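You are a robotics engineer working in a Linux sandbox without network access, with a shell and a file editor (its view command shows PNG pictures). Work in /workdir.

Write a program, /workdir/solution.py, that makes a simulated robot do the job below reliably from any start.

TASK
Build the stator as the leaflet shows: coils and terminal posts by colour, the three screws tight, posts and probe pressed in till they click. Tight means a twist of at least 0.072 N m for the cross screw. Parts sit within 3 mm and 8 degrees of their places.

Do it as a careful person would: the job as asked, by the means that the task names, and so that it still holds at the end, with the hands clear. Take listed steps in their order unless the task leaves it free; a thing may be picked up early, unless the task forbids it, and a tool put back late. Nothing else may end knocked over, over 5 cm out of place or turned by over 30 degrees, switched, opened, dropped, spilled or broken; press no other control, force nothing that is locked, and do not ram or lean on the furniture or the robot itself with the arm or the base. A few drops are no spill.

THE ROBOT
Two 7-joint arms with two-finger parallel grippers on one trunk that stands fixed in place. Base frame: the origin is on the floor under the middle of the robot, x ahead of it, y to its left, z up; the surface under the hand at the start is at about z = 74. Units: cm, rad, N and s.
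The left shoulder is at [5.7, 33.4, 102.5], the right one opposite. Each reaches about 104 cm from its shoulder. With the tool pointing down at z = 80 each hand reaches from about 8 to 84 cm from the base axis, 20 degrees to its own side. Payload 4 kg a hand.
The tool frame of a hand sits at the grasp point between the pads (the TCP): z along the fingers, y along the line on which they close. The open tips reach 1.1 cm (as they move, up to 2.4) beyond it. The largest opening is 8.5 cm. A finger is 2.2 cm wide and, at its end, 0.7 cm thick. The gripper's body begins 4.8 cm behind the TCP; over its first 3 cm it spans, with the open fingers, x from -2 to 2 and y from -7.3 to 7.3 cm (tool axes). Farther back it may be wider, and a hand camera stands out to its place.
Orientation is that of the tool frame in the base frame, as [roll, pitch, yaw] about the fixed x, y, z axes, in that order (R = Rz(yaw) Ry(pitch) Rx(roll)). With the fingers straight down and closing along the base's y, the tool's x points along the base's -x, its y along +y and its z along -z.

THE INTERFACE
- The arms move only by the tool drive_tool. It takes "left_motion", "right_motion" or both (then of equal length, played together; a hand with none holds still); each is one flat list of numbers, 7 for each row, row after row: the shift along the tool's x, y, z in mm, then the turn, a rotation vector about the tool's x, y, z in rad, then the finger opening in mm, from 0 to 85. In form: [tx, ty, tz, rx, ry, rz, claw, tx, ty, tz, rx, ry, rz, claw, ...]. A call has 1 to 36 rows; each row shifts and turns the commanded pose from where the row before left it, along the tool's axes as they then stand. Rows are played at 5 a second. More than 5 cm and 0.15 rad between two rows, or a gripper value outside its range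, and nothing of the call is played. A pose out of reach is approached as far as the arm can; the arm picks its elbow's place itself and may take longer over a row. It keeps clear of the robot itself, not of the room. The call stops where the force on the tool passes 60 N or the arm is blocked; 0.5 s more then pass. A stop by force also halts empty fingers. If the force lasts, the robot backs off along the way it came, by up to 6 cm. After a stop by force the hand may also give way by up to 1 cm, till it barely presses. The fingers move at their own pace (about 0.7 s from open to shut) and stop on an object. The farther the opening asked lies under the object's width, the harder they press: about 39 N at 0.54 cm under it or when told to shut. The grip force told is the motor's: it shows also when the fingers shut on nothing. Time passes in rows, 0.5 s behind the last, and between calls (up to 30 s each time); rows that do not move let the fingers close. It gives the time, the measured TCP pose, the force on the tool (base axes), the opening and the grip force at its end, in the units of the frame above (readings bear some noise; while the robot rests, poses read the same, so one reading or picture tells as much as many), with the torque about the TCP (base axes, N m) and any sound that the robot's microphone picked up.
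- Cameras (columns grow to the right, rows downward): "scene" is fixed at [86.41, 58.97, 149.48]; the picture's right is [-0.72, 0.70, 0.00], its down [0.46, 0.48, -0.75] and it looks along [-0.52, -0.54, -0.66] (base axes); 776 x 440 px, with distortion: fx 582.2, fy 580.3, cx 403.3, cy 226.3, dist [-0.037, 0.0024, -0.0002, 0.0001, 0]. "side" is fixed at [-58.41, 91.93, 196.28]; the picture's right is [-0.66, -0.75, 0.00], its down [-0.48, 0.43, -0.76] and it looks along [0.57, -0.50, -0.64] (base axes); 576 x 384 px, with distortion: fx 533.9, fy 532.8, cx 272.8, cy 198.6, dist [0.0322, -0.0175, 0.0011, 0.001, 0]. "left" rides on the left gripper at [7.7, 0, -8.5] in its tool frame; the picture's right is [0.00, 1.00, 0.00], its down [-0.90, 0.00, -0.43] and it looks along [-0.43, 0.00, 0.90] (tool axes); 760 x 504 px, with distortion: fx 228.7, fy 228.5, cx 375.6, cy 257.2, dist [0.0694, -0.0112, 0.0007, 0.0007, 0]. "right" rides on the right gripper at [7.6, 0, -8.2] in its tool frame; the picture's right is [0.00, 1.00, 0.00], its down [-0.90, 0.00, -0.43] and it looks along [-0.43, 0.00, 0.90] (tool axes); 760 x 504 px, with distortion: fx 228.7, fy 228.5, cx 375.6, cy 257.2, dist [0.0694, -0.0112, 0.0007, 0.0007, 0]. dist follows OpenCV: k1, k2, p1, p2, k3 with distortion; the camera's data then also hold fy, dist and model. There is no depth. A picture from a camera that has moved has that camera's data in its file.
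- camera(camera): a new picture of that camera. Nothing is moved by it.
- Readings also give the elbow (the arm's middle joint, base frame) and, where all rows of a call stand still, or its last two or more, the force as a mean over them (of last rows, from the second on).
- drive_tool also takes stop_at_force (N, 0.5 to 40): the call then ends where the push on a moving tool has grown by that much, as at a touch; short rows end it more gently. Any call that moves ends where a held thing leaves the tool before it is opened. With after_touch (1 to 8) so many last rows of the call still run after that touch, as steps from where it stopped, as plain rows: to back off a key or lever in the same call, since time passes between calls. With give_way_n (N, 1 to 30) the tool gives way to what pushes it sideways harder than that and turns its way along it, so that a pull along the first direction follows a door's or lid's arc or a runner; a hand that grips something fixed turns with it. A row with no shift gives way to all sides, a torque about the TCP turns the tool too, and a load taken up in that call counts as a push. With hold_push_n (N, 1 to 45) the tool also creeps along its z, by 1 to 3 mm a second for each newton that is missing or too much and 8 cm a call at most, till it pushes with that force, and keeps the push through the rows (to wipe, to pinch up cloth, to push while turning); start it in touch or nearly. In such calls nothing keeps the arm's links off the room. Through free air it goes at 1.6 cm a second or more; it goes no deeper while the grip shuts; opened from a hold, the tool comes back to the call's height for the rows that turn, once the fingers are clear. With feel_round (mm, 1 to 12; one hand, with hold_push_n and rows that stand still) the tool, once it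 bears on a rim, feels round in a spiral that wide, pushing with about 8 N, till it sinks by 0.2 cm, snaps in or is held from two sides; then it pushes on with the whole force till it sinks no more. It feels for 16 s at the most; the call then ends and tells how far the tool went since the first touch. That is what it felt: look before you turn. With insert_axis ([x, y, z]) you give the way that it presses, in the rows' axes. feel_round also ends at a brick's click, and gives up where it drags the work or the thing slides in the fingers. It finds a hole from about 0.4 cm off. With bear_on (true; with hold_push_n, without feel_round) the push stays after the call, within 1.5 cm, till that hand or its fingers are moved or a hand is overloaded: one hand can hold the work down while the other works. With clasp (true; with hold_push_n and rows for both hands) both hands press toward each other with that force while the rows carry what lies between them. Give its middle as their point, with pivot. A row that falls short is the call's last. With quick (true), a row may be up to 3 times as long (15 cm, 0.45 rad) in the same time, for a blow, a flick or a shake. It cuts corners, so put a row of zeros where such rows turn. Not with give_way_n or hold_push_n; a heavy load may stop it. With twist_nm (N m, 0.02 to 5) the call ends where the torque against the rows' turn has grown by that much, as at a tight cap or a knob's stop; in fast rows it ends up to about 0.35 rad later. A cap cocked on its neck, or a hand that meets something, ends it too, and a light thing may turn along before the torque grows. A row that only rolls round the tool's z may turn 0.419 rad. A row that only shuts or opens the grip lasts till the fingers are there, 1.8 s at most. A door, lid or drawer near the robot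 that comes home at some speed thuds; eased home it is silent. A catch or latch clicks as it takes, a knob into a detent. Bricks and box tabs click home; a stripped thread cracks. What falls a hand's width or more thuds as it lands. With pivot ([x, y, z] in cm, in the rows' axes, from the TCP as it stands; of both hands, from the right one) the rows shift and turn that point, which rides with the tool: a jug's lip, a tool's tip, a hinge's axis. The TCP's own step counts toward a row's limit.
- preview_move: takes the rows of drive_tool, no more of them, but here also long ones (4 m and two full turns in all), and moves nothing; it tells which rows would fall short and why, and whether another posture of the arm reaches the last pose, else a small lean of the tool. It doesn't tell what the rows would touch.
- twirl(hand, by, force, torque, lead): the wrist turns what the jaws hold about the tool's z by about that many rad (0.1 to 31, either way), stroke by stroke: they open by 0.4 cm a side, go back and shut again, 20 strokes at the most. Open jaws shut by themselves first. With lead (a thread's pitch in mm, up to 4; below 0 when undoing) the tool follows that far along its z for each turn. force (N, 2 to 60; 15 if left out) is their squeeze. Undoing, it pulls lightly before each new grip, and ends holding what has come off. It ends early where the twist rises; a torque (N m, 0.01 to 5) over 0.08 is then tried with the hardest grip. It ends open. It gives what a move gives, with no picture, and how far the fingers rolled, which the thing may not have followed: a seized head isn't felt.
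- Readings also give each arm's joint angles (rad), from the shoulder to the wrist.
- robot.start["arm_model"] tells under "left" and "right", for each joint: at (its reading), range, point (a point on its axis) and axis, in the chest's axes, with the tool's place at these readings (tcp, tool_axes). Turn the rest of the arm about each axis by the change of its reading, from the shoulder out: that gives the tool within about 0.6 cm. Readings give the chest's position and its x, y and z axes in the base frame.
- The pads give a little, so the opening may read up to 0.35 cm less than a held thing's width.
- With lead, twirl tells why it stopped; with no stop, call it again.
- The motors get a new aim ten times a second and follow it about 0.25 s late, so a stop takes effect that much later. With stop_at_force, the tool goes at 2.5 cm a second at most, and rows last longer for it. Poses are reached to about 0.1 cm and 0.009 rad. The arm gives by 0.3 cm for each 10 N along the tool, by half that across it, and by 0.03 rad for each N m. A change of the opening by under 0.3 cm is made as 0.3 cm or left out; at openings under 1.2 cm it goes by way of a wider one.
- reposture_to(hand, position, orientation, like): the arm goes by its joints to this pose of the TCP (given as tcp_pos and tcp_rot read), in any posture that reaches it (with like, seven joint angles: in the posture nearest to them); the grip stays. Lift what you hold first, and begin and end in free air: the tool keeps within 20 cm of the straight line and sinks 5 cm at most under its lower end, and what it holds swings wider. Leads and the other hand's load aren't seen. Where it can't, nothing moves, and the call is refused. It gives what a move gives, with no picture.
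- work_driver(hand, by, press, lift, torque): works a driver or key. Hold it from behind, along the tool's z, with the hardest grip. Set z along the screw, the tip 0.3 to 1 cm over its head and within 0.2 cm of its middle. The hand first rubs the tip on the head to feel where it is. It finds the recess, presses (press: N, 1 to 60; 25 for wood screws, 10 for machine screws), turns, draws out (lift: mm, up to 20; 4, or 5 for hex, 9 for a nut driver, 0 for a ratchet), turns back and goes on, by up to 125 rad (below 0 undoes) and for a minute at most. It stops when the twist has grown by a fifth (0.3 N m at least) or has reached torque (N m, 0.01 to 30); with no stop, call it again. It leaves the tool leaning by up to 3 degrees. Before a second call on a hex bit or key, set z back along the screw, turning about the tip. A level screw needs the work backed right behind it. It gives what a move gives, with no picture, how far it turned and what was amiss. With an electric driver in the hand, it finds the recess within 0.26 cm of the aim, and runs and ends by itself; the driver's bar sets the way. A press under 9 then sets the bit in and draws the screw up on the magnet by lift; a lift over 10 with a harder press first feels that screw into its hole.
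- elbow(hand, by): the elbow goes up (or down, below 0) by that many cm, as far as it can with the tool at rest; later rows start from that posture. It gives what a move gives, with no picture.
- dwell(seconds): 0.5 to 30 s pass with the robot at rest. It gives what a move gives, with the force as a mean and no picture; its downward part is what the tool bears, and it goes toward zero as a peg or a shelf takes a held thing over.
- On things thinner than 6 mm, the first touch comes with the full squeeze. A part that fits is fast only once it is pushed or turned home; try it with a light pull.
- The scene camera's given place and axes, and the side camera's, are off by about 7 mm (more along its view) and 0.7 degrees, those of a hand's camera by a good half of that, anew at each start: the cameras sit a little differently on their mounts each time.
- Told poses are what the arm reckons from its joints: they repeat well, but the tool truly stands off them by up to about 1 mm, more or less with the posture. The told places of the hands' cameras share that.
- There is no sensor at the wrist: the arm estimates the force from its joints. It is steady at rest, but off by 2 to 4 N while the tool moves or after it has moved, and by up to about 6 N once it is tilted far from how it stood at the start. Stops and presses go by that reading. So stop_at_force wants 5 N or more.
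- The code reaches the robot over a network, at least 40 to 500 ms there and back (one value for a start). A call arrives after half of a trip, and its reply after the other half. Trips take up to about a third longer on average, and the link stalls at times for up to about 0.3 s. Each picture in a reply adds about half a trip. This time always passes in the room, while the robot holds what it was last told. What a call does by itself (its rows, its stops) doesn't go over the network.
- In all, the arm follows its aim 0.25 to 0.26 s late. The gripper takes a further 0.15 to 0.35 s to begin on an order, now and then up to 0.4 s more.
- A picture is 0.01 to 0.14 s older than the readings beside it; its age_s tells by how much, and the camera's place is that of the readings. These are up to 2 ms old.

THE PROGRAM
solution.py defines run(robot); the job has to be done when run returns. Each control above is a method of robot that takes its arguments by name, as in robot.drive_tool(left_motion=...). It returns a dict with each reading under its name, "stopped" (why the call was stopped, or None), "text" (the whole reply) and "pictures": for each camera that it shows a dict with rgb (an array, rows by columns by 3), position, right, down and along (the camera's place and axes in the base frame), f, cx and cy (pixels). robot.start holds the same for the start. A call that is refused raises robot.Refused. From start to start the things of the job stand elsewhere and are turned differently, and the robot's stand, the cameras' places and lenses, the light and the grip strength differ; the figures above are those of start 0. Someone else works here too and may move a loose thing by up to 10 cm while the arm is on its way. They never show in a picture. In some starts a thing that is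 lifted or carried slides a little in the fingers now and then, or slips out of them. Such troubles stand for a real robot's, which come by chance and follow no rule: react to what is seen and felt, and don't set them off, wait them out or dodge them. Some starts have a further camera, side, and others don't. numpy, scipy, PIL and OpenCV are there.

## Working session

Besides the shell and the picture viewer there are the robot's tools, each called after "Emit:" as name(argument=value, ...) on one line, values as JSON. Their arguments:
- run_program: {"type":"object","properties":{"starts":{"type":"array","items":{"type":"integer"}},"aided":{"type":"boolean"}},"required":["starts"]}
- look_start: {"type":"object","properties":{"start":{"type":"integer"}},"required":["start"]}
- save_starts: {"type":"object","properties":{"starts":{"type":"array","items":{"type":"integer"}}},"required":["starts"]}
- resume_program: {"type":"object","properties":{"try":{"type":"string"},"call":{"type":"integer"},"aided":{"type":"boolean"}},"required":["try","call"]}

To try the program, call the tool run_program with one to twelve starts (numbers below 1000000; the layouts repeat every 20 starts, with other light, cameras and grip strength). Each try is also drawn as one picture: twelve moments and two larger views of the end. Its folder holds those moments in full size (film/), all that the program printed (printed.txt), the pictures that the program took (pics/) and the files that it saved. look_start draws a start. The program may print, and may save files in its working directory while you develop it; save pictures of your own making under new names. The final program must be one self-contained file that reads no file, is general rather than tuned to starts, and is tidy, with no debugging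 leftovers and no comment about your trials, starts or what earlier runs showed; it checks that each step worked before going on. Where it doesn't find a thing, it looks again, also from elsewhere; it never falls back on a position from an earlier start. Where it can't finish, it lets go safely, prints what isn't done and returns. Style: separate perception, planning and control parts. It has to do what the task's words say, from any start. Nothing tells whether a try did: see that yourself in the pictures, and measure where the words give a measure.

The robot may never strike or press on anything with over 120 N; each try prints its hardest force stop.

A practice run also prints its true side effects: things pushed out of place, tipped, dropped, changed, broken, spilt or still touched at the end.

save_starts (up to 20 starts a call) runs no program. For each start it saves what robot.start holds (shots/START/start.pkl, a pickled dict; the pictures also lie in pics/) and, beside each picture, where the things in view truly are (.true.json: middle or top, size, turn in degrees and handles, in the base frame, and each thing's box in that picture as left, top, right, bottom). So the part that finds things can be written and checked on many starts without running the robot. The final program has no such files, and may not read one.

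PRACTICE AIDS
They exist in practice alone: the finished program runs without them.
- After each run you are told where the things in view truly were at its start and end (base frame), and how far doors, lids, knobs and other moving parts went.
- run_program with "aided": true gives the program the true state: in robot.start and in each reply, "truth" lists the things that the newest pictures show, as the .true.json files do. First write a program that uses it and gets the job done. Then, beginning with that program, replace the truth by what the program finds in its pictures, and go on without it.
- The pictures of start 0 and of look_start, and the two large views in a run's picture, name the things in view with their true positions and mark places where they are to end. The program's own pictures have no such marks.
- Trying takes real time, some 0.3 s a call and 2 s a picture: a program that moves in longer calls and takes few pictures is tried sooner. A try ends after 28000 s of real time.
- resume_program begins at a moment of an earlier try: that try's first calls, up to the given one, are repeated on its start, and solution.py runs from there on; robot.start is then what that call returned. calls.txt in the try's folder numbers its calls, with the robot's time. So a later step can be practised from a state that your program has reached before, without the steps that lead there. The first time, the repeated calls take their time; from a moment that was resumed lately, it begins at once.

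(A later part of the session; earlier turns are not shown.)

View /workdir/tmp/m.png

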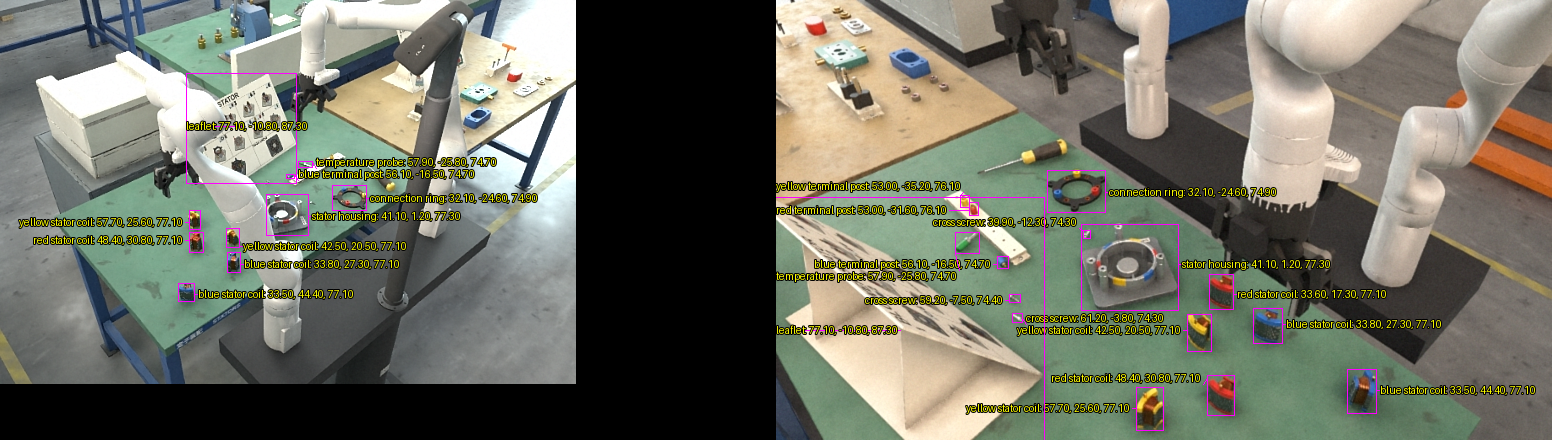

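```bash
cd /workdir && wc -l src/* && cat src/10_common.py src/24_scene.py
```

```text
   262 src/10_common.py
   351 src/20_views.py
   295 src/22_shapes.py
   425 src/24_scene.py
   246 src/30_planning.py
   244 src/32_tasks.py
   214 src/40_control.py
   128 src/42_lookout.py
   203 src/44_handler.py
   339 src/50_job.py
  2707 total
"""Builds the stator of the leaflet: six coils, the ring, three screws, three posts and the probe.

Units are cm, rad, N and s. Poses are 4 x 4 matrices, in the base frame unless said otherwise.
The file has five parts: geometry, perception, planning, control and the job.
"""
import contextlib
import copy
import heapq
import itertools
import re
import warnings
from collections import Counter
from dataclasses import dataclass, replace
from functools import partial

import cv2
import numpy as np
from scipy.spatial.transform import Rotation

# ======================================================================================
# Geometry: poses, and the shapes of the hand and the parts
# ======================================================================================

UP = np.array([0.0, 0.0, 1.0])
DOWN = np.diag([-1.0, 1.0, -1.0])
rad = np.radians


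def frame(axes=np.eye(3), origin=(0, 0, 0)):
    pose = np.eye(4)
    pose[:3, :3] = axes
    pose[:3, 3] = origin
    return pose


def shift(x=0.0, y=0.0, z=0.0):
    return frame(origin=(x, y, z))


def turn(x=0.0, y=0.0, z=0.0):
    return frame(cv2.Rodrigues(np.array([x, y, z], float))[0])


def step(six):
    """The pose of a shift and a rotation vector."""
    return shift(*six[:3]) @ turn(*six[3:])


def upright(x, y, z, yaw=0.0):
    return shift(x, y, z) @ turn(z=yaw)


def raised(pose, height):
    return shift(z=height) @ pose


def about(pivot, motion):
    """A motion carried out around a point."""
    return shift(*pivot) @ motion @ shift(*-np.asarray(pivot))


def leaned(pose, pivot, toward, angle):
    """The pose tipped about a pivot, so that what is above the pivot comes nearer to a point."""
    return about(pivot, turn(*(angle * unit(np.cross(UP, toward - pivot))))) @ pose


def along(axis, origin, hint=UP):
    """A frame with its z along the axis and its x as near to the hint as can be."""
    z = unit(axis)
    if abs(z @ unit(hint)) > 0.999:
        hint = np.roll(hint, 1)
    y = unit(np.cross(z, hint))
    return frame(np.c_[np.cross(y, z), y, z], origin)


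def inverse(pose):
    return frame(pose[:3, :3].T, -pose[:3, :3].T @ pose[:3, 3])


def apply(pose, points):
    return np.asarray(points, float) @ pose[:3, :3].T + pose[:3, 3]


def unit(vectors):
    vectors = np.asarray(vectors, float)
    return vectors / np.maximum(np.linalg.norm(vectors, axis=-1, keepdims=True), 1e-9)


def polar(radius, angle, z=0.0):
    return np.stack(np.broadcast_arrays(radius * np.cos(angle), radius * np.sin(angle), z), -1)


def wrap(angle):
    return (angle + np.pi) % (2 * np.pi) - np.pi


def yaw_of(pose):
    return np.arctan2(pose[1, 0], pose[0, 0])


def distance(a, b):
    """Level distance between points."""
    return np.linalg.norm(np.asarray(a, float)[..., :2] - np.asarray(b, float)[..., :2], axis=-1)


def angle_between(a, b):
    return np.arccos(np.clip(unit(a) @ unit(b), -1, 1))


def rotation_between(a, b):
    """The rotation vector from pose a to pose b, in the axes of a."""
    return Rotation.from_matrix(a[:3, :3].T @ b[:3, :3]).as_rotvec()


def apart(a, b):
    """Distance and angle between two poses."""
    return np.linalg.norm(a[:3, 3] - b[:3, 3]), np.linalg.norm(rotation_between(a, b))


def between(a, b, count):
    """Evenly spaced poses after a, up to b."""
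    rotation = rotation_between(a, b)
    return [shift(*(t * (b[:3, 3] - a[:3, 3]))) @ a @ turn(*(t * rotation))
            for t in np.arange(1, count + 1) / count]


def solid(outline, low, high):
    """The planes (normal, offset) of an upright prism over a convex anticlockwise outline."""
    outline = np.asarray(outline, float)[:, :2]
    sides = np.roll(outline, -1, 0) - outline
    normals = unit(np.c_[sides[:, 1], -sides[:, 0], np.zeros(len(sides))])
    return np.c_[np.r_[normals, [-UP, UP]], np.r_[(normals[:, :2] * outline).sum(1), -low, high]]


def box(low, high):
    return solid([high[:2], (low[0], high[1]), low[:2], (high[0], low[1])], low[2], high[2])


def drum(centre, radius, low, high):
    return solid(centre + polar(1.02 * radius, np.arange(12) * np.pi / 6), low, high)


def placed(pose, solids):
    turned = [planes[:, :3] @ pose[:3, :3].T for planes in solids]
    return [np.c_[normals, planes[:, 3] + normals @ pose[:3, 3]] for normals, planes in zip(turned, solids)]


def place_balls(poses, balls):
    poses = np.reshape(poses, (-1, 4, 4))
    centres = balls[:, :3] @ poses[:, :3, :3].transpose(0, 2, 1) + poses[:, None, :3, 3]
    return np.concatenate([centres, np.broadcast_to(balls[:, 3:], centres.shape[:2] + (1,))], 2)


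def room_from(solids, points):
    """About how far each point lies outside the nearest solid."""
    room = np.full(np.shape(points)[:-1], np.inf)
    for planes in solids:
        room = np.minimum(room, (points @ planes[:, :3].T - planes[:, 3]).max(-1))
    return room


def crosses(solids, eye, points, slack=0.0):
    """Which lines from the eye to the points pass through a solid."""
    ways = np.asarray(points, float) - eye
    crossed = np.zeros(ways.shape[:-1], bool)
    for planes in solids:
        rates = ways @ planes[:, :3].T
        times = (planes[:, 3] + slack - planes[:, :3] @ eye) / np.where(np.abs(rates) < 1e-9, 1e-9, rates)
        entering = rates <= -1e-9
        crossed |= np.where(entering, times, 0).max(-1) < np.where(entering, 1, times).min(-1).clip(max=1)
    return crossed


PAD_HALF_WIDTH, PAD_THICKNESS, PAD_LENGTH, WIDEST = 1.1, 0.72, 3.75, 8.5


def fingertip(gap):
    """How far the tips reach beyond the TCP at an opening."""
    return 2.42 + 0.869 * (np.sqrt(5.715 ** 2 - (gap / 2 - 0.364) ** 2) - 5.703)


# The housing's frame lies on the bench under the stator's axis, with the probe's pillar on x.
# Seated coils share that axis; the seated ring shares the frame, lifted onto the pillars.
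PLATE_HALF, PLATE_TOP, RIM_TOP, PILLAR_TOP = 7.3, 1.2, 3.86, 6.5
POCKETS = {"red": rad([0, 180]), "yellow": rad([60, 240]), "blue": rad([120, 300])}
EARS, EAR_CIRCLE = rad([35, 145, 270]), 6.1
SOCKETS = {"blue": rad(90), "red": rad(210), "yellow": rad(330)}
SOCKET_CIRCLE, SOCKET_TOP = 4.4, 1.87
PROBE_HOLE = np.array([6.3, 0.0, 5.45])
RING_INNER, RING_OUTER, RING_TOP = 3.51, 5.21, 0.8
COIL_INNER, COIL_OUTER, COIL_TOP, PIN_CIRCLE, PIN_TOP = 2.04, 4.63, 5.17, 4.3, 6.2
COIL_MIDDLE = np.array([3.3, 0.0, 3.0])
# A coil's yoke and shoe: inner and outer radius, half angle, and the heights between which the caps lie.
YOKE = (3.89, COIL_OUTER, rad(26.6), (0, 0.55, 4.32, COIL_TOP))
SHOE = (COIL_INNER, 2.35, rad(24.5), (0, 0.6, 4.3, 4.95))
COIL_WIDTH, COIL_GRIP, COIL_SEAT = 2.77, 3.4, 1.3
RACK_LENGTH, RACK_WIDTH, RACK_TOP, RACK_FLOOR = 24.7, 3.4, 1.3, 0.4
RACK_HOLES = np.array([(3.6 * k, 0, RACK_TOP) for k in range(-3, 4)])
LEAFLET_WIDTH, LEAFLET_FOOT, LEAFLET_TOP = 42.0, np.array([-9.6, 0, 0]), np.array([5.4, 0, 26.5])
BENCH, BENCH_COLOUR = 74.0, (0.81, 1.0, 0.86)


@dataclass(frozen=True)
class Peg:
    """A turned part. Its frame has the origin at the tip and z towards the head.

    A section is (from, to, radius, material). Waist is where a hand grips it crosswise, and neck is
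    how far the fingertips reach down when a hand takes it by the head. It lies with its middle
    at a height above the bench, and tilted by lean.
    """
    name: str
    sections: tuple
    waist: float
    neck: float
    height: float = 0.7
    lean: float = 0.0

    @property
    def length(self):
        return self.sections[-1][1]

    @property
    def radius(self):
        return max(section[2] for section in self.sections)

    @property
    def middle(self):
        return np.array([0.0, 0.0, self.length / 2])

    def width(self, first, last):
        """The greatest diameter between two heights."""
        return 2 * max(radius for low, high, radius, _ in self.sections if low < last and high > first)


SCREW = Peg("screw", ((0, 1.6, 0.21, "steel"), (1.6, 2.0, 0.43, "steel")), 0.05, 1.5, 0.335, rad(9))
PROBE = Peg("probe", ((0, 2.4, 0.28, "steel"), (2.4, 3.0, 0.7, "steel"), (3.0, 5.4, 0.62, "green")), 1.05, 4.4)
POSTS = {colour: Peg(colour + " post", ((0, 0.9, 0.25, "brass"), (0.9, 2.5, 0.7, colour),
                                        (2.5, 2.75, 0.45, "brass"), (2.75, 3.4, 0.25, "brass")), -0.33, 1.35)
         for colour in SOCKETS}
DRIVER = Peg("screwdriver", ((0, 1.5, 0.27, "dark"), (1.5, 10.2, 0.27, "steel"), (10.2, 12.7, 1.33, "yellow"),
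                             (12.7, 14.5, 1.36, "dark"), (14.5, 18.85, 1.62, "dark"), (18.85, 20.4, 1.68, "yellow")),
             12.3, 13.8, 1.17, rad(3.3))


class Setback(Exception):
    """A step didn't work; it may be tried again."""


class Refusal(Setback):
    """The robot wouldn't make a move."""


class Missing(Setback):
    """A thing isn't anywhere to be seen."""


class Lost(Setback):
    """A thing has got away, from where it was last."""

    def __init__(self, thing):
        super().__init__(f"the {thing.kind.name} has got away")
        self.thing = thing


@dataclass(eq=False)
class Kind:
    """A sort of thing: how many there are, how it looks and what room it takes, in its own frame.

    Rest is its pose in the frame of its pattern, which lies on the bench. Balls cover it when carried.
    Toppled holds its other looks, for when it has fallen over.
    """
    name: str
    count: int
    pattern: Pattern
    outline: object
    solids: list
    balls: np.ndarray = None
    middle: tuple = (0, 0, 0)
    rest: np.ndarray = None
    peg: Peg = None
    toppled: tuple = ()


def coil_kind(colour):
    fan = rad(np.linspace(-27, 27, 4))
    outline = np.r_[polar(COIL_OUTER + 0.05, fan), polar(COIL_INNER, fan[[3, 0]])]
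    kind = Kind(colour + " coil", 2, coil_pattern(colour), coil_outline(colour),
                [solid(outline, 0, COIL_TOP), drum(polar(PIN_CIRCLE, 0), 0.15, 0, PIN_TOP)],
                np.array([(3.4, y, z, 1.5) for y in (-0.8, 0.8) for z in (1.2, 4.0)]), COIL_MIDDLE, np.eye(4))
    kind.toppled = [replace(kind, pattern=toppled_pattern(colour, down), outline=toppled_outline(colour),
                            rest=toppled(down)) for down in rad([0, 119, 180, 241])]
    return kind


def ring_kind():
    solids = [drum(0, RING_OUTER, 0, RING_TOP)] + [drum(ear, 0.8, 0, RING_TOP) for ear in polar(EAR_CIRCLE, EARS)]
    solids += [drum(polar(SOCKET_CIRCLE, angle), 0.76, 0, SOCKET_TOP) for angle in SOCKETS.values()]
    return Kind("ring", 1, ring_pattern(), ring_outline, solids,
                np.c_[circle(5.8, 12, 0.9), np.full(12, 1.1)], rest=np.eye(4))


def peg_kind(peg, count=1, pattern=None, outline=None):
    balls = [(0, 0, z, radius) for low, high, radius, _ in peg.sections
             for z in np.linspace(low, high, int(high - low) // 2 + 3)[1:-1]]
    return Kind(peg.name, count, pattern or peg_pattern(peg), outline or peg_outline(peg),
                [drum(0, radius, low, high) for low, high, radius, _ in peg.sections],
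                np.array(balls), peg.middle, lying(peg), peg)


HOUSING = Kind("housing", 1, housing_pattern(True), housing_outline,
               [box((-PLATE_HALF, -PLATE_HALF, 0), (PLATE_HALF, PLATE_HALF, PLATE_TOP)), drum(0, 5.3, 0, RIM_TOP),
                drum(PROBE_HOLE, 0.8, 0, PROBE_HOLE[2])]
               + [drum(ear, 0.7, 0, PILLAR_TOP) for ear in polar(EAR_CIRCLE, EARS)], rest=np.eye(4))
RACK = Kind("rack", 1, rack_pattern(), rack_outline,
            [box((-RACK_LENGTH / 2, -RACK_WIDTH / 2, 0), (RACK_LENGTH / 2, RACK_WIDTH / 2, RACK_TOP)),
             box((-13.9, -RACK_WIDTH / 2, 0), (13.9, RACK_WIDTH / 2, 0.6))], rest=np.eye(4))
LEAFLET = Kind("leaflet", 1, leaflet_pattern(), leaflet_outline,
               placed(turn(x=np.pi / 2), [solid([(-9.9, 0), (9.9, 0), (5.9, 26.8), (5.2, 26.8)], -21.2, 21.2)]))
COILS = {colour: coil_kind(colour) for colour in POCKETS}
RING = ring_kind()
SCREWS = peg_kind(SCREW, 3)
SCREWDRIVER = peg_kind(DRIVER, 1, driver_pattern(), driver_outline)
TERMINALS = {colour: peg_kind(peg) for colour, peg in POSTS.items()}
SENSOR = peg_kind(PROBE)
BIG_TO_SMALL = [HOUSING, RACK, RING, SCREWDRIVER, *COILS.values(), SENSOR, *TERMINALS.values(), SCREWS]


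@dataclass(eq=False)
class Hole:
    """Where a peg goes: the place of its tip, in the frame of ring or housing, and how deep that lies."""
    kind: Kind
    tip: np.ndarray
    depth: float
    in_ring: bool = True


SCREW_HOLES = [Hole(SCREWS, polar(EAR_CIRCLE, angle, -0.3), RING_TOP + 0.3) for angle in EARS]
CLICK_HOLES = [Hole(TERMINALS[colour], polar(SOCKET_CIRCLE, angle, SOCKET_TOP - 0.9), 0.9)
               for colour, angle in SOCKETS.items()] + [Hole(SENSOR, PROBE_HOLE - 2.4 * UP, 2.4, False)]


@dataclass(eq=False)
class Thing:
    """A thing that was seen: how well it matched, from how far, and in how many views."""
    kind: Kind
    pose: np.ndarray
    score: float = 1.0
    range: float = 0.0
    views: int = 1

    @property
    def middle(self):
        return apply(self.pose, self.kind.middle)

    @property
    def solids(self):
        return placed(self.pose, self.kind.solids)

    @property
    def stands(self):
        return self.pose[2, 2] > 0.8


def settled(views, kind, pose):
    """Fits a thing that rests on the bench to views. Thin shafts, like ends and arcs need several beginnings."""
    pivot = shift(*apply(pose, kind.middle))
    poses, spreads = [pose], [0.4, 0.4, 0.04, 0, 0, 0.12]
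    if kind is SCREWDRIVER:
        poses = [about(apply(pose, 14 * UP), turn(z=yaw)) @ pose @ shift(z=slide)
                 for yaw in rad([-4, -2, 0, 2, 4]) for slide in (-0.7, 0, 0.6)]
    elif kind in TERMINALS.values():
        poses.append(about(pivot[:3, 3], turn(z=np.pi)) @ pose)
    elif kind in COILS.values():
        poses += [pose @ turn(z=yaw) for yaw in rad([-14, -7, 7, 14])]
    elif kind.middle is COIL_MIDDLE:
        poses = [about(apply(pose, (COIL_MIDDLE[0], 0, COIL_TOP / 2)), turn(z=yaw)) @ pose @ shift(z=slide)
                 for yaw in (0, np.pi) for slide in (-0.5, 0, 0.5)]
        spreads = [0.4, 0.4, 0.1, 0.04, 0.04, 0.12]
    return best_of(fit(views, kind.outline, first, spreads, pivot=pivot) for first in poses)


def best_of(fits):
    return max(fits, key=lambda result: result.share)


def in_fingers(view, kind, pose):
    """Fits a held part, given and found in the tool frame. It may have slid or tipped between the pads."""
    grip, pose = view.tool @ shift(z=fingertip(view.gap) - 0.5), view.tool @ pose
    found = fit([view], kind.outline, pose, [0.12, 0.05, 0.05, 0.01, 0.02, 0.01], (3, 2, 1.5), grip)
    if found.share < 0.75:
        slides = ((0, 0, 0), (0.4, 0, 0), (-0.4, 0, 0), (0, 0.5, 0), (0, 1.0, 0), (0, 0, 0.15), (0, 0, -0.15))
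        slid = best_of(fit([view], kind.outline, grip @ shift(x, 0, z) @ turn(y=tip) @ inverse(grip) @ pose,
< truncated lines 405-427 >
...   colours = []
    for view in views:
        spots = grid(np.arange(32, 75), view.eye[1] + np.arange(-30, 31), BENCH)
        colours.append(view.sample(view.rgb, view.project(spots[view.sees(spots, 0.5)])))
    colours = np.concatenate(colours) + 1.0
    gains = np.array(BENCH_COLOUR) / np.median(colours / colours[:, 1:2], 0)
    views[0].mount.gains = np.clip(gains, 0.65, 1.5).astype(np.float32)
    for view in views:
        view.maps.clear()


def calibrate_by_pads(views):
    """Finds where a hand's camera sits from where the finger pads show."""
    sightings = [(view, pads_outline(view.gap), lambda six, v=view: inverse(v.told @ step(six)) @ v.tool, False)
                 for view in views]
    tries = [refine(sightings, [0.6, 0.6, 1.0, 0, 0, 0], (8, 5, 3, 2, 1.5), (x, y, z, 0, 0, 0))
             for x, y, z in itertools.product((0, -0.45, 0.45), (-0.25, 0.25), (0, -1, 1))]
    views[0].mount.error = max(tries, key=lambda result: result[1])[0]


def calibrate_by_housing(views, housing):
    """Finds how a hand's camera sits and where the housing is, from views at several yaws."""
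    mount, sightings = views[0].mount, []
    for view in views:
        def seen(numbers, view=view):
            return inverse(view.told @ step(numbers[:6]))

        sightings += [(view, housing_outline, lambda n, seen=seen: seen(n) @ housing @ step(n[6:]), True),
                      (view, pads_outline(view.gap), lambda n, seen=seen, v=view: seen(n) @ v.tool, False)]
    spreads = [0.6, 0.6, 1.0, 0.01, 0.01, 0.01, 0.5, 0.5, 0.5, 0.003, 0.003, 0.05]
    numbers, share, _ = refine(sightings, spreads, (6, 4, 3, 2, 2, 1.5, 1.5), np.r_[mount.error, np.zeros(6)])
    if share < 0.45:
        raise Setback("the housing doesn't look as it should")
    mount.error = numbers[:6]
    pose = housing @ step(numbers[6:])
    return upright(*pose[:3, 3], yaw_of(pose))


class Scene:
    """What is known of the bench: the loose things, and what has been fitted into the housing."""

    CELLS = np.stack(np.meshgrid(np.arange(10.0, 105), np.arange(-85.0, 86), indexing="ij"), -1)

    def __init__(self):
        self.bench, self.surveyed = BENCH, False
        self.things, self.fitted = [], []
        self.bare = np.zeros(self.CELLS.shape[:2], bool)

    def wanted(self, kind):
        """How many of a kind must still lie about."""
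        return kind.count - sum(thing.kind is kind for thing in self.fitted)

    def loose(self, kind):
        """The likeliest things of a kind, as many as are wanted at most."""
        things = [thing for thing in self.things if thing.kind is kind]
        return sorted(things, key=lambda thing: -thing.score - 0.04 * min(thing.views, 4))[:self.wanted(kind)]

    def misses(self, kind):
        return len(self.loose(kind)) < self.wanted(kind)

    @property
    def housing(self):
        return self.loose(HOUSING)[0]

    @property
    def ring(self):
        """The fitted ring, or None."""
        return next((part for part in self.fitted if part.kind is RING), None)

    def seat(self, hole):
        """The pose of a peg in its hole."""
        return self.housing.pose @ (self.ring.pose if hole.in_ring else np.eye(4)) @ shift(*hole.tip)

    def seated(self):
        """The fitted parts, in the base frame."""
        return [Thing(part.kind, self.housing.pose @ part.pose) for part in self.fitted]

    def solids(self, without=None, kinds=(LEAFLET, *BIG_TO_SMALL)):
        """The room that things take; the fitted parts go with the housing."""
        things = [thing for kind in kinds for thing in self.loose(kind) if thing is not without]
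        if any(thing.kind is HOUSING for thing in things):
            things += self.seated()
        return [planes for thing in things for planes in thing.solids]

    def unseen(self):
        """Room to keep out of: at first all of the bench, later either side, where other work may stand."""
        sides = self.CELLS[0, self.bare.sum(0) > 15, 1]
        top = self.bench + LEAFLET_TOP[2]
        if not len(sides):
            return [box((20, -200, 0), (200, 200, top))]
        return [box((20, -200, 0), (200, sides.min() - 12, top)), box((20, sides.max() + 12, 0), (200, 200, top))]

    def on_bench(self, spots, radius):
        """The share of bare bench around each spot."""
        cells = np.round(np.asarray(spots)[..., None, :2] + circle(radius, 12, 0)[:, :2] - self.CELLS[0, 0])
        inside = ((cells >= 0) & (cells < self.bare.shape)).all(-1)
        cells = np.clip(cells, 0, np.array(self.bare.shape) - 1).astype(int)
        return (self.bare[cells[..., 0], cells[..., 1]] & inside).mean(-1)

    def risk(self, spots):
        """How bad it would be to drop a thing from each spot: high up, near the housing or near the bench's edge."""
        bare = cv2.erode(self.bare.astype(np.uint8), np.ones((3, 3))) > 0
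        edge = cv2.convexHull(self.CELLS[bare].astype(np.float32))[:, 0]
        inland = -room_from([solid(edge, 0, 1000)], spots)
        return (0.05 * (spots[:, 2] - self.bench) + 2 * ramp(inland, 20, 0)
                + 1.5 * ramp(distance(spots, self.housing.middle), 20, 10))

    def has_room(self, kind, poses):
        """Whether a thing would lie well on the bench and clear of all others, in each pose."""
        balls = place_balls(poses, kind.balls)
        return ((room_from(self.solids(), balls[..., :3]) > balls[..., 3] + 2)
                & (self.on_bench(balls[..., :3], 4) > 0.7)).all(1)

    def free_spots(self, radius):
        """Places on the bench with bare room around them."""
        spots = self.CELLS[::2, ::2][self.bare[::2, ::2]]
        spots = np.c_[spots, np.full(len(spots), self.bench)]
        spots = spots[(self.on_bench(spots, radius + 1) > 0.8) & (self.on_bench(spots, radius / 2) > 0.8)]
        return spots[room_from(self.solids(), spots + 0.3 * UP) > radius]

    def note_bench(self, view):
        spots = np.concatenate([self.CELLS, np.full(self.bare.shape + (1,), self.bench)], -1)
        self.bare |= view.sees(spots, 0.3) & (view.shows("bench", view.project(spots)) > 0.6)

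    def find_leaflet(self, views):
        places = np.array(list(itertools.product(np.arange(50, 112, 2.0), np.arange(-36, 37, 3.0),
                                                 rad(np.arange(-42, 43, 7.0)))))
        scores = agreement(views, LEAFLET.pattern, places, self.bench)
        score, (x, y, yaw) = max((climb(views, LEAFLET.pattern, places[k], self.bench, 1.5)
                                  for k in np.argsort(-scores)[:6]), key=lambda pair: pair[0])
        if score > 0.5:
            pose = upright(x, y, self.bench, yaw)
            pose = fit(views, leaflet_outline, pose, [1, 1, 0, 0, 0, 0.05], (8, 5, 3, 2)).pose
            self.things = [thing for thing in self.things if thing.kind is not LEAFLET]
            self.things.append(Thing(LEAFLET, pose, score))

    def sight(self, view, kind, centre=None, within=np.inf):
        """The things of a kind that a view shows on the bench, but not on or behind bigger things."""
        bigger = BIG_TO_SMALL[:BIG_TO_SMALL.index(kind)] + [LEAFLET]
        if kind.peg is None or kind is SCREWDRIVER:
            bigger = [other for other in bigger if other is not RACK]
        others = self.solids(kinds=bigger) if kind is not HOUSING else []

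        def allowed(spots):
            near = np.flatnonzero((distance(spots, view.eye) < 1.5 * (view.eye[2] - self.bench))
                                  & (distance(spots, spots if centre is None else centre) < within))
            near = near[self.on_bench(spots[near], 2 + kind.pattern.size / 2) > 0.3]
            return near[~crosses(others, view.eye, spots[near], 0.5 if kind is SCREWS else 0.15)]

        things = []
        for match, pose in search(view, kind.pattern, self.bench, allowed, 2 * self.wanted(kind) + 1):
            if match > 0.28:
                fitted = settled([view], kind, pose @ kind.rest)
                things.append(Thing(kind, fitted.pose, (match + fitted.share) / 2))
        for guise in kind.toppled if self.surveyed else ():
            for match, pose in search(view, guise.pattern, self.bench, allowed, 2):
                if match > 0.6:
                    fitted = settled([view], guise, pose @ guise.rest)
                    things.append(Thing(kind, fitted.pose, match * (0.15 + fitted.share)))
        things = [thing for thing in things if thing.score > (0.7 if kind is SCREWS else 0.54)]
        for driver in self.loose(SCREWDRIVER) if kind is SCREWS else ():
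            shaft = apply(driver.pose, np.arange(-1, 11, 0.5)[:, None] * UP)
            things = [thing for thing in things if not self.lines_up(view, thing.middle, shaft)]
        if kind.peg and kind is not SCREWDRIVER:
            things += [thing for thing in self.in_rack(view, kind)
                       if centre is None or distance(thing.middle, centre) < within]
        for thing in things:
            thing.range = np.linalg.norm(thing.middle - view.eye)
        return things

    @staticmethod
    def lines_up(view, point, others):
        """Whether a view shows a point next to one of some others."""
        return distance(view.on_plane(view.project(others), point[2]), point).min() < 1.2

    def in_rack(self, view, kind):
        """The pegs of a kind that stand in the rack. A screw shows by hiding its hole."""
        if not self.loose(RACK):
            return []
        holes = apply(self.loose(RACK)[0].pose, RACK_HOLES)
        ways = holes - view.eye
        seen = view.sees(holes, 0.5) & (np.linalg.norm(ways, axis=1) < np.minimum(50, -1.4 * ways[:, 2]))
        if kind is SCREWS:
            seen &= ~crosses(self.solids(kinds=(SENSOR, *TERMINALS.values())), view.eye, holes, 0.4)
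            grey = view.image.min(2)
            dots = view.sample(grey, view.project(holes[:, None] + grid(*[np.linspace(-0.2, 0.2, 5)] * 2, 0)))
            white = np.median(view.sample(grey, view.project(holes[:, None] + circle(1.1, 8, 0))), 1)
            depth = (1 - dots.min(1) / white) * np.linalg.norm(ways, axis=1)
            seen &= white > 140
            usual = np.percentile(depth[seen], 65) if seen.sum() >= 3 else 0
            scores = 0.9 - 0.55 * depth / usual if usual > 6 else np.zeros(len(holes))
        else:
            low, high, radius, colour = max(kind.peg.sections, key=lambda section: section[1] - section[0]
                                            if section[3] != "steel" else 0)
            body = np.concatenate([circle(0.8 * radius, 8, RACK_FLOOR - RACK_TOP + z)
                                   for z in np.linspace(low, high, 5)[1:-1]])
            share = {name: view.shows(name, view.project(holes[:, None] + body)).mean(1)
                     for name in (colour, "red", "blue")}
            scores = 0.9 * ramp(share[colour], 0, 0.3)
            if colour == "yellow":
                scores *= ramp(share["red"] + share["blue"], 0.15, 0.05)
        return [Thing(kind, shift(*hole[:2], self.bench + RACK_FLOOR), score)
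                for hole, score in zip(holes[seen], scores[seen]) if score > 0.55]

    def merge(self, new):
        """Adds a sighting; of two at one place, the nearer and better one counts."""
        for old in self.things:
            if old.kind is new.kind and distance(old.middle, new.middle) < 0.5 + 0.6 * new.kind.pattern.size:
                old.views += 1
                if new.score - 0.004 * new.range > old.score - 0.004 * old.range:
                    old.pose, old.score, old.range = new.pose, new.score, new.range
                return
        self.things.append(new)

    def take_in(self, views, kinds):
        """Looks for kinds of things in views."""
        for view in views:
            self.note_bench(view)
        for kind in (kind for kind in BIG_TO_SMALL if kind in kinds and self.wanted(kind)):
            for view in views:
                for thing in self.sight(view, kind):
                    self.merge(thing)
            if kind in (HOUSING, RACK):
                for thing in self.loose(kind):
                    thing.pose = fit(views, kind.outline, thing.pose, [0.5, 0.5, 0, 0, 0, 0.05], (4, 3, 2)).pose

    def check(self, view, thing):
        """Finds a thing again in a close view; it may have been moved. Forgets it if it isn't there."""
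        for other in self.loose(RACK) + self.loose(SCREWDRIVER):
            if other is not thing and distance(other.middle, thing.middle) < 18:
                found = settled([view], other.kind, other.pose)
                other.pose = found.pose if found.share > 0.5 else other.pose
        rivals = [other.middle for other in self.loose(thing.kind) if other is not thing]
        found = [new for new in self.sight(view, thing.kind, thing.middle, 15)
                 if all(distance(new.middle, rival) > 1.5 for rival in rivals)]
        if not found:
            self.things.remove(thing)
            return False
        best = max(found, key=lambda new: new.score - 0.01 * distance(new.middle, thing.middle))
        thing.pose, thing.score, thing.range, thing.views = best.pose, best.score, best.range, 4
        self.things = [other for other in self.things if other is thing or other.kind is not thing.kind
                       or distance(other.middle, thing.middle) > 1.5]
        return True

    def check_housing(self, view):
        """Corrects the poses of housing and ring by a close view. Tells whether the housing has been moved."""
        found, moved = self.fit_stator(view, self.housing.pose), False
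        if found.share < 0.45:
            places = search(view, housing_pattern(not self.ring), self.bench,
                            lambda spots: distance(spots, self.housing.middle) < 20, 3)
            best = best_of([found] + [self.fit_stator(view, pose) for _, pose in places])
            found, moved = best, best.share > 0.45 and best is not found
        if found.share > 0.45:
            self.housing.pose = found.pose
            if self.ring:
                ring = fit([view.behind(self.hiding())], ring_outline, found.pose @ self.ring.pose,
                           [0.1, 0.1, 0, 0, 0, 0.02], (3, 2, 1.5))
                self.ring.pose = inverse(found.pose) @ ring.pose if ring.share > 0.5 else self.ring.pose
        return moved

    def hiding(self):
        """The solids of the fitted parts that hide some of housing and ring."""
        return [planes for part in self.seated() if part.kind is not RING for planes in part.solids]

    def fit_stator(self, view, pose):
        """Fits the housing, as far as it is built."""
        def with_ring(eye):
            ring = self.ring.pose
            return joined([plate_outline(eye), ring_outline(apply(inverse(ring), eye)).moved(ring)])

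        hiding = placed(pose @ inverse(self.housing.pose), self.hiding())
        return fit([view.behind(hiding)], with_ring if self.ring else housing_outline, pose,
                   [0.3, 0.3, 0.06, 0, 0, 0.03])
```

```bash
cd /workdir && cat src/30_planning.py
```

```text
# ======================================================================================
# Planning: what the arms can reach, what is in their way, and how to get there
# ======================================================================================

class Kinematics:
    """One arm's model. All methods work on many postures at once."""

    def __init__(self, model, chest):
        self.zero = np.array(model["at"])
        self.low, self.high = np.array(model["range"]).T + np.array([[0.1], [-0.1]])
        self.low[[3, 5]] = 0.22, 0.15
        self.points = apply(chest, model["point"])
        self.axes = unit(np.array(model["axis"]) @ chest[:3, :3].T)
        tool_axes = Rotation.from_matrix(np.array(model["tool_axes"]).T).as_matrix()
        self.tool = chest @ frame(tool_axes, model["tcp"])
        self.shoulder = self.points[1]
        self.column = np.array([[*(self.shoulder - depth * UP), 5.5] for depth in (0, 8, 16, 24)])

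    def forward(self, joints):
        """The joints' places and axes, and the tool's pose."""
        angles = np.atleast_2d(joints) - self.zero
        moved = np.tile(np.eye(4), (len(angles), 1, 1))
        points, axes = [], []
        for angle, point, axis in zip(angles.T, self.points, self.axes):
            points.append(moved[:, :3, :3] @ point + moved[:, :3, 3])
            axes.append(moved[:, :3, :3] @ axis)
            cross = np.cross(np.eye(3), axis)
            link = np.tile(np.eye(4), (len(angles), 1, 1))
            link[:, :3, :3] += (np.sin(angle)[:, None, None] * cross
                                + (1 - np.cos(angle))[:, None, None] * (cross @ cross))
            link[:, :3, 3] = point - link[:, :3, :3] @ point
            moved = moved @ link
        return np.stack(points, 1), np.stack(axes, 1), moved @ self.tool

    def solve(self, poses, seeds, rounds=30):
        """Postures near the seeds that reach the poses, and which of them do."""
        joints = np.clip(np.atleast_2d(seeds), self.low, self.high)
        poses = np.broadcast_to(poses, (len(joints), 4, 4))
        for count in range(rounds + 1):
            points, axes, tools = self.forward(joints)
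            twist = Rotation.from_matrix(poses[:, :3, :3] @ tools[:, :3, :3].transpose(0, 2, 1))
            error = np.c_[(poses[:, :3, 3] - tools[:, :3, 3]) / 30, twist.as_rotvec()]
            if count == rounds:
                return joints, np.linalg.norm(error, axis=1) < 0.002
            columns = np.concatenate([np.cross(axes, tools[:, None, :3, 3] - points) / 30, axes], 2)
            jacobian = columns.transpose(0, 2, 1)
            damping = 1e-4 + 0.05 * (error ** 2).sum(1)
            pseudo = columns @ np.linalg.inv(jacobian @ columns + damping[:, None, None] * np.eye(6))
            ease = -0.3 * self.strain(joints)[1] * (count < rounds - 8)
            change = ease + (pseudo @ (error - (jacobian @ ease[..., None])[..., 0])[..., None])[..., 0]
            change /= np.maximum(1, np.abs(change).max(1, keepdims=True) / 0.5)
            joints = np.clip(joints + change, self.low, self.high)

    def carry(self, places, seeds):
        """Postures that bring the tool to places with the wrist left as in the seeds, and which do."""
        joints, moving = np.array(seeds), [0, 1, 3]
        for _ in range(12):
            points, axes, tools = self.forward(joints)
            error = places - tools[:, :3, 3]
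            columns = np.cross(axes, tools[:, None, :3, 3] - points)[:, moving]
            system = columns @ columns.transpose(0, 2, 1) + 30 * np.eye(3)
            joints[:, moving] += np.clip(np.linalg.solve(system, columns @ error[..., None])[..., 0], -0.3, 0.3)
            joints = np.clip(joints, self.low, self.high)
        return joints, np.linalg.norm(error, axis=1) < 4

    def strain(self, joints):
        """How far the elbow is swung out and joints crowd their limits; also the gradient."""
        over = np.maximum(joints - self.high + 0.35, 0) - np.maximum(self.low + 0.35 - joints, 0)
        swing = joints * [0, 0, 1, 0, 0, 0, 0]
        return (2 * over ** 2 + 0.25 * swing ** 2).sum(-1), 4 * over + 0.5 * swing

    def seeds(self, pose):
        """Elbow-up postures that face the pose, with the wrist turned various ways."""
        wrist = apply(pose, [0, 0, -31]) - self.points[0]
        heading = np.clip(np.arctan2(wrist[1], wrist[0]) * np.sign(self.axes[0, 2]), -2, 2)
        rolls = (0,) if pose[2, 2] < -0.8 else (-1.7, 1.7)
        return np.array([[heading, 0.7, 0, 1.5, roll, 1.1, spin] for roll in rolls for spin in (-2, 0, 2)])

    def links(self, joints):
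        """Balls (x, y, z, radius) along the upper arm and forearm."""
        points = self.forward(joints)[0]
        centres = np.stack([points[:, a] + t * (points[:, b] - points[:, a])
                            for a, b in ((1, 3), (3, 5)) for t in np.linspace(0.2, 1, 5)], 1)
        return np.concatenate([centres, np.full(centres.shape[:2] + (1,), 5.5)], 2)


def hand_balls(gap):
    """Balls (x, y, z, radius) that cover the hand and wrist, in the tool frame."""
    tip, half, skin = fingertip(gap), gap / 2, PAD_THICKNESS / 2
    finger = [(x, half + skin, tip - z, skin)
              for x in np.linspace(-1, 1, 4) * (PAD_HALF_WIDTH - skin) for z in (skin, 1.0, 1.7, 2.4)]
    finger += [(0, half + 0.8, tip - 3.9, 1.3), (0, half + 1.5, tip - 5.4, 1.7),
               (0, 3.3 + gap / 4, -5.5, 2.0), (0, 4.0 + gap / 7, -8.0, 2.0), (0, 1.6, -7.0, 2.3),
               (7.8, 1.2, -9.0, 2.6)]
    wrist = [(0, 0, z, 4.8) for z in (-12, -16, -20, -25, -30)] + [(6, 0, -17, 3.5), (4.5, 0, -10.5, 2.4)]
    return np.r_[finger, np.array(finger) * [1, -1, 1, 1], wrist]


class Surroundings:
    """What an arm has to keep clear of: the bench, convex solids and the other arm's balls."""

    def __init__(self, bench, solids, balls):
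        self.bench, self.solids, self.balls = bench, solids, balls

    def with_balls(self, balls):
        return Surroundings(self.bench, self.solids, np.r_[self.balls, balls])

    def clearance(self, balls):
        """The least room that each set of balls has."""
        centres, radii = balls[..., :3], balls[..., 3]
        room = room_from(self.solids, centres)
        if len(self.balls):
            squares = ((centres ** 2).sum(-1)[..., None] - 2 * centres @ self.balls[:, :3].T
                       + (self.balls[:, :3] ** 2).sum(-1))
            room = np.minimum(room, (np.sqrt(np.maximum(squares, 0)) - self.balls[:, 3]).min(-1))
        above = centres[..., 2] - self.bench + np.where(radii < 0.5, 1.0, 0.0)
        return (np.minimum(room, above) - radii).min(-1)


class Planner:
    """Finds postures and routes for one arm, as it stands, in given surroundings."""

    def __init__(self, kinematics, joints, surroundings):
        self.kinematics, self.joints, self.surroundings = kinematics, joints, surroundings

    def hand_room(self, poses, gap):
        return self.surroundings.clearance(place_balls(poses, hand_balls(gap)))

    def arm_is_clear(self, joints):
        return (self.surroundings.clearance(self.kinematics.links(joints)) > 2) & (np.abs(joints[:, 2]) < 1.6)

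    def postures(self, poses):
        """The easiest posture for each pose and its cost, which is infinite out of reach."""
        arm = self.kinematics
        best, costs = np.tile(self.joints, (len(poses), 1)), np.full(len(poses), np.inf)
        near = [k for k, pose in enumerate(poses)
                if np.linalg.norm(apply(pose, [0, 0, -31]) - arm.shoulder) < 73.6]
        if not near:
            return best, costs
        seeds = [np.r_[arm.seeds(poses[k]), [self.joints]] for k in near]
        owners = np.repeat(near, [len(group) for group in seeds])
        joints, reached = arm.solve(np.array(poses)[owners], np.concatenate(seeds))
        reached &= self.arm_is_clear(joints)
        cost = arm.strain(joints)[0] + 0.04 * np.abs(joints - self.joints).sum(1)
        for owner, posture, value in zip(owners[reached], joints[reached], cost[reached]):
            if value < costs[owner]:
                best[owner], costs[owner] = posture, value
        return best, costs

    def stroke_costs(self, strokes):
        """Postures and costs for strokes: lists of poses, passed in line from the first on."""
        if not len(strokes):
            return np.zeros((0, 7)), np.zeros(0)
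        strokes = np.array(strokes)
        postures, costs = self.postures(strokes[:, 0])
        alive = np.flatnonzero(np.isfinite(costs))
        joints = postures[alive]
        for poses in strokes[alive, 1:].transpose(1, 0, 2, 3) if len(alive) else ():
            joints, reached = self.kinematics.solve(poses, joints, 14)
            costs[alive] += np.where(reached & self.arm_is_clear(joints), self.kinematics.strain(joints)[0], np.inf)
        return postures, costs

    def descents(self, tools, gaps, height):
        """Postures at a height above tool poses, and what it costs to go down from there."""
        room = np.array([self.hand_room(tool, gap)[0] for tool, gap in zip(tools, gaps)])
        postures, costs = np.tile(self.joints, (len(tools), 1)), np.full(len(tools), np.inf)
        free = np.flatnonzero(room > 0.03)
        postures[free], costs[free] = self.stroke_costs([[raised(tools[k], height), tools[k]] for k in free])
        return postures, costs + 0.8 * ramp(room, 1.2, 0)

    def way_is_clear(self, joints, tools, balls, margin):
        """Whether a way keeps its margin, or at least as much room as there is at its ends."""
        room = self.surroundings.clearance(np.concatenate(
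            [place_balls(tools, balls), self.kinematics.links(joints)], 1))
        gone = [np.linalg.norm(tools[:, :3, 3] - end[:3, 3], axis=1) for end in tools[[0, -1]]]
        wanted = np.minimum(room[0] + 0.2 * gone[0], room[-1] + 0.2 * gone[1]) - 0.2
        return bool((room >= np.minimum(margin, wanted)).all())

    def hop_is_clear(self, first, last, balls, margin):
        """Whether the arm may go by its joints from one posture to another."""
        count = int(8 + 12 * np.abs(last - first).max())
        joints = np.linspace(first, last, count)
        tools = self.kinematics.forward(joints)[2]
        path = tools[:, :3, 3]
        return (np.linalg.norm(path - np.linspace(path[0], path[-1], count), axis=1).max() < 16
                and path[:, 2].min() > path[[0, -1], 2].min() - 3.5
                and self.way_is_clear(joints, tools, balls, margin))

    def line_is_clear(self, first, last, balls, margin):
        """Whether the tool may go straight from one pose to another."""
        length, angle = apart(first, last)
        tools, joints = [first] + between(first, last, int(max(length / 2.5, angle / 0.15)) + 1), [self.joints]
        for tool in tools[1:]:
            posture, reached = self.kinematics.solve(tool, joints[-1], 8)
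            if not reached[0]:
                return False
            joints.append(posture[0])
        return self.way_is_clear(np.array(joints), np.array(tools), balls, margin)

    def waypoints(self, goal, balls, margin):
        """Free postures between the present one and the goal, higher up or to the side."""
        arm = self.kinematics
        ends = arm.forward([self.joints, goal])[2][:, :3, 3]
        outward = np.array([0, np.sign(arm.shoulder[1]), 0])
        places, seeds = [], []
        for t in np.linspace(0, 1, 7):
            place = ends[0] + t * (ends[1] - ends[0])
            back = unit((arm.shoulder - place) * [1, 1, 0])
            for lift, draw, side in ((6, 0, 0), (13, 0, 0), (8, 8, 0), (10, 0, 16), (22, 0, 0), (22, 14, 0),
                                     (22, -12, 0)):
                places.append(place + lift * UP + draw * back + side * outward)
                seeds.append(self.joints + t * (goal - self.joints))
        seeds = np.array(seeds)
        seeds[:, 5] = np.maximum(seeds[:, 5], 0.7)
        stops, reached = arm.carry(np.array(places), seeds)
        stops = stops[reached]
        return stops[self.surroundings.clearance(place_balls(arm.forward(stops)[2], balls)) > margin]

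    def route(self, goal, balls, barred, margin, risk=None):
        """Postures that lead to the goal posture by clear hops, or None. It may shun risky places."""
        nodes = np.r_[[self.joints, goal], self.waypoints(goal, balls, margin)]
        tolls = 2 * risk(self.kinematics.forward(nodes)[2][:, :3, 3]) if risk else np.zeros(len(nodes))
        queue, done = [(0.0, (0,))], set()
        while queue:
            cost, path = heapq.heappop(queue)
            node = path[-1]
            if node in done:
                continue
            if len(path) > 1:
                hop = nodes[path[-2]], nodes[node]
                if any(np.allclose(hop, bar, atol=0.1) for bar in barred):
                    continue
                if not self.hop_is_clear(*hop, balls, margin):
                    continue
            if node == 1:
                return nodes[list(path[1:])]
            done.add(node)
            for other in set(range(1, len(nodes))) - done:
                heapq.heappush(queue, (cost + hop_time(nodes[node], nodes[other]) + tolls[other], path + (other,)))
        return None


def hop_time(first, last):
    return 1.1 + 2.8 * np.abs(last - first).max()
```

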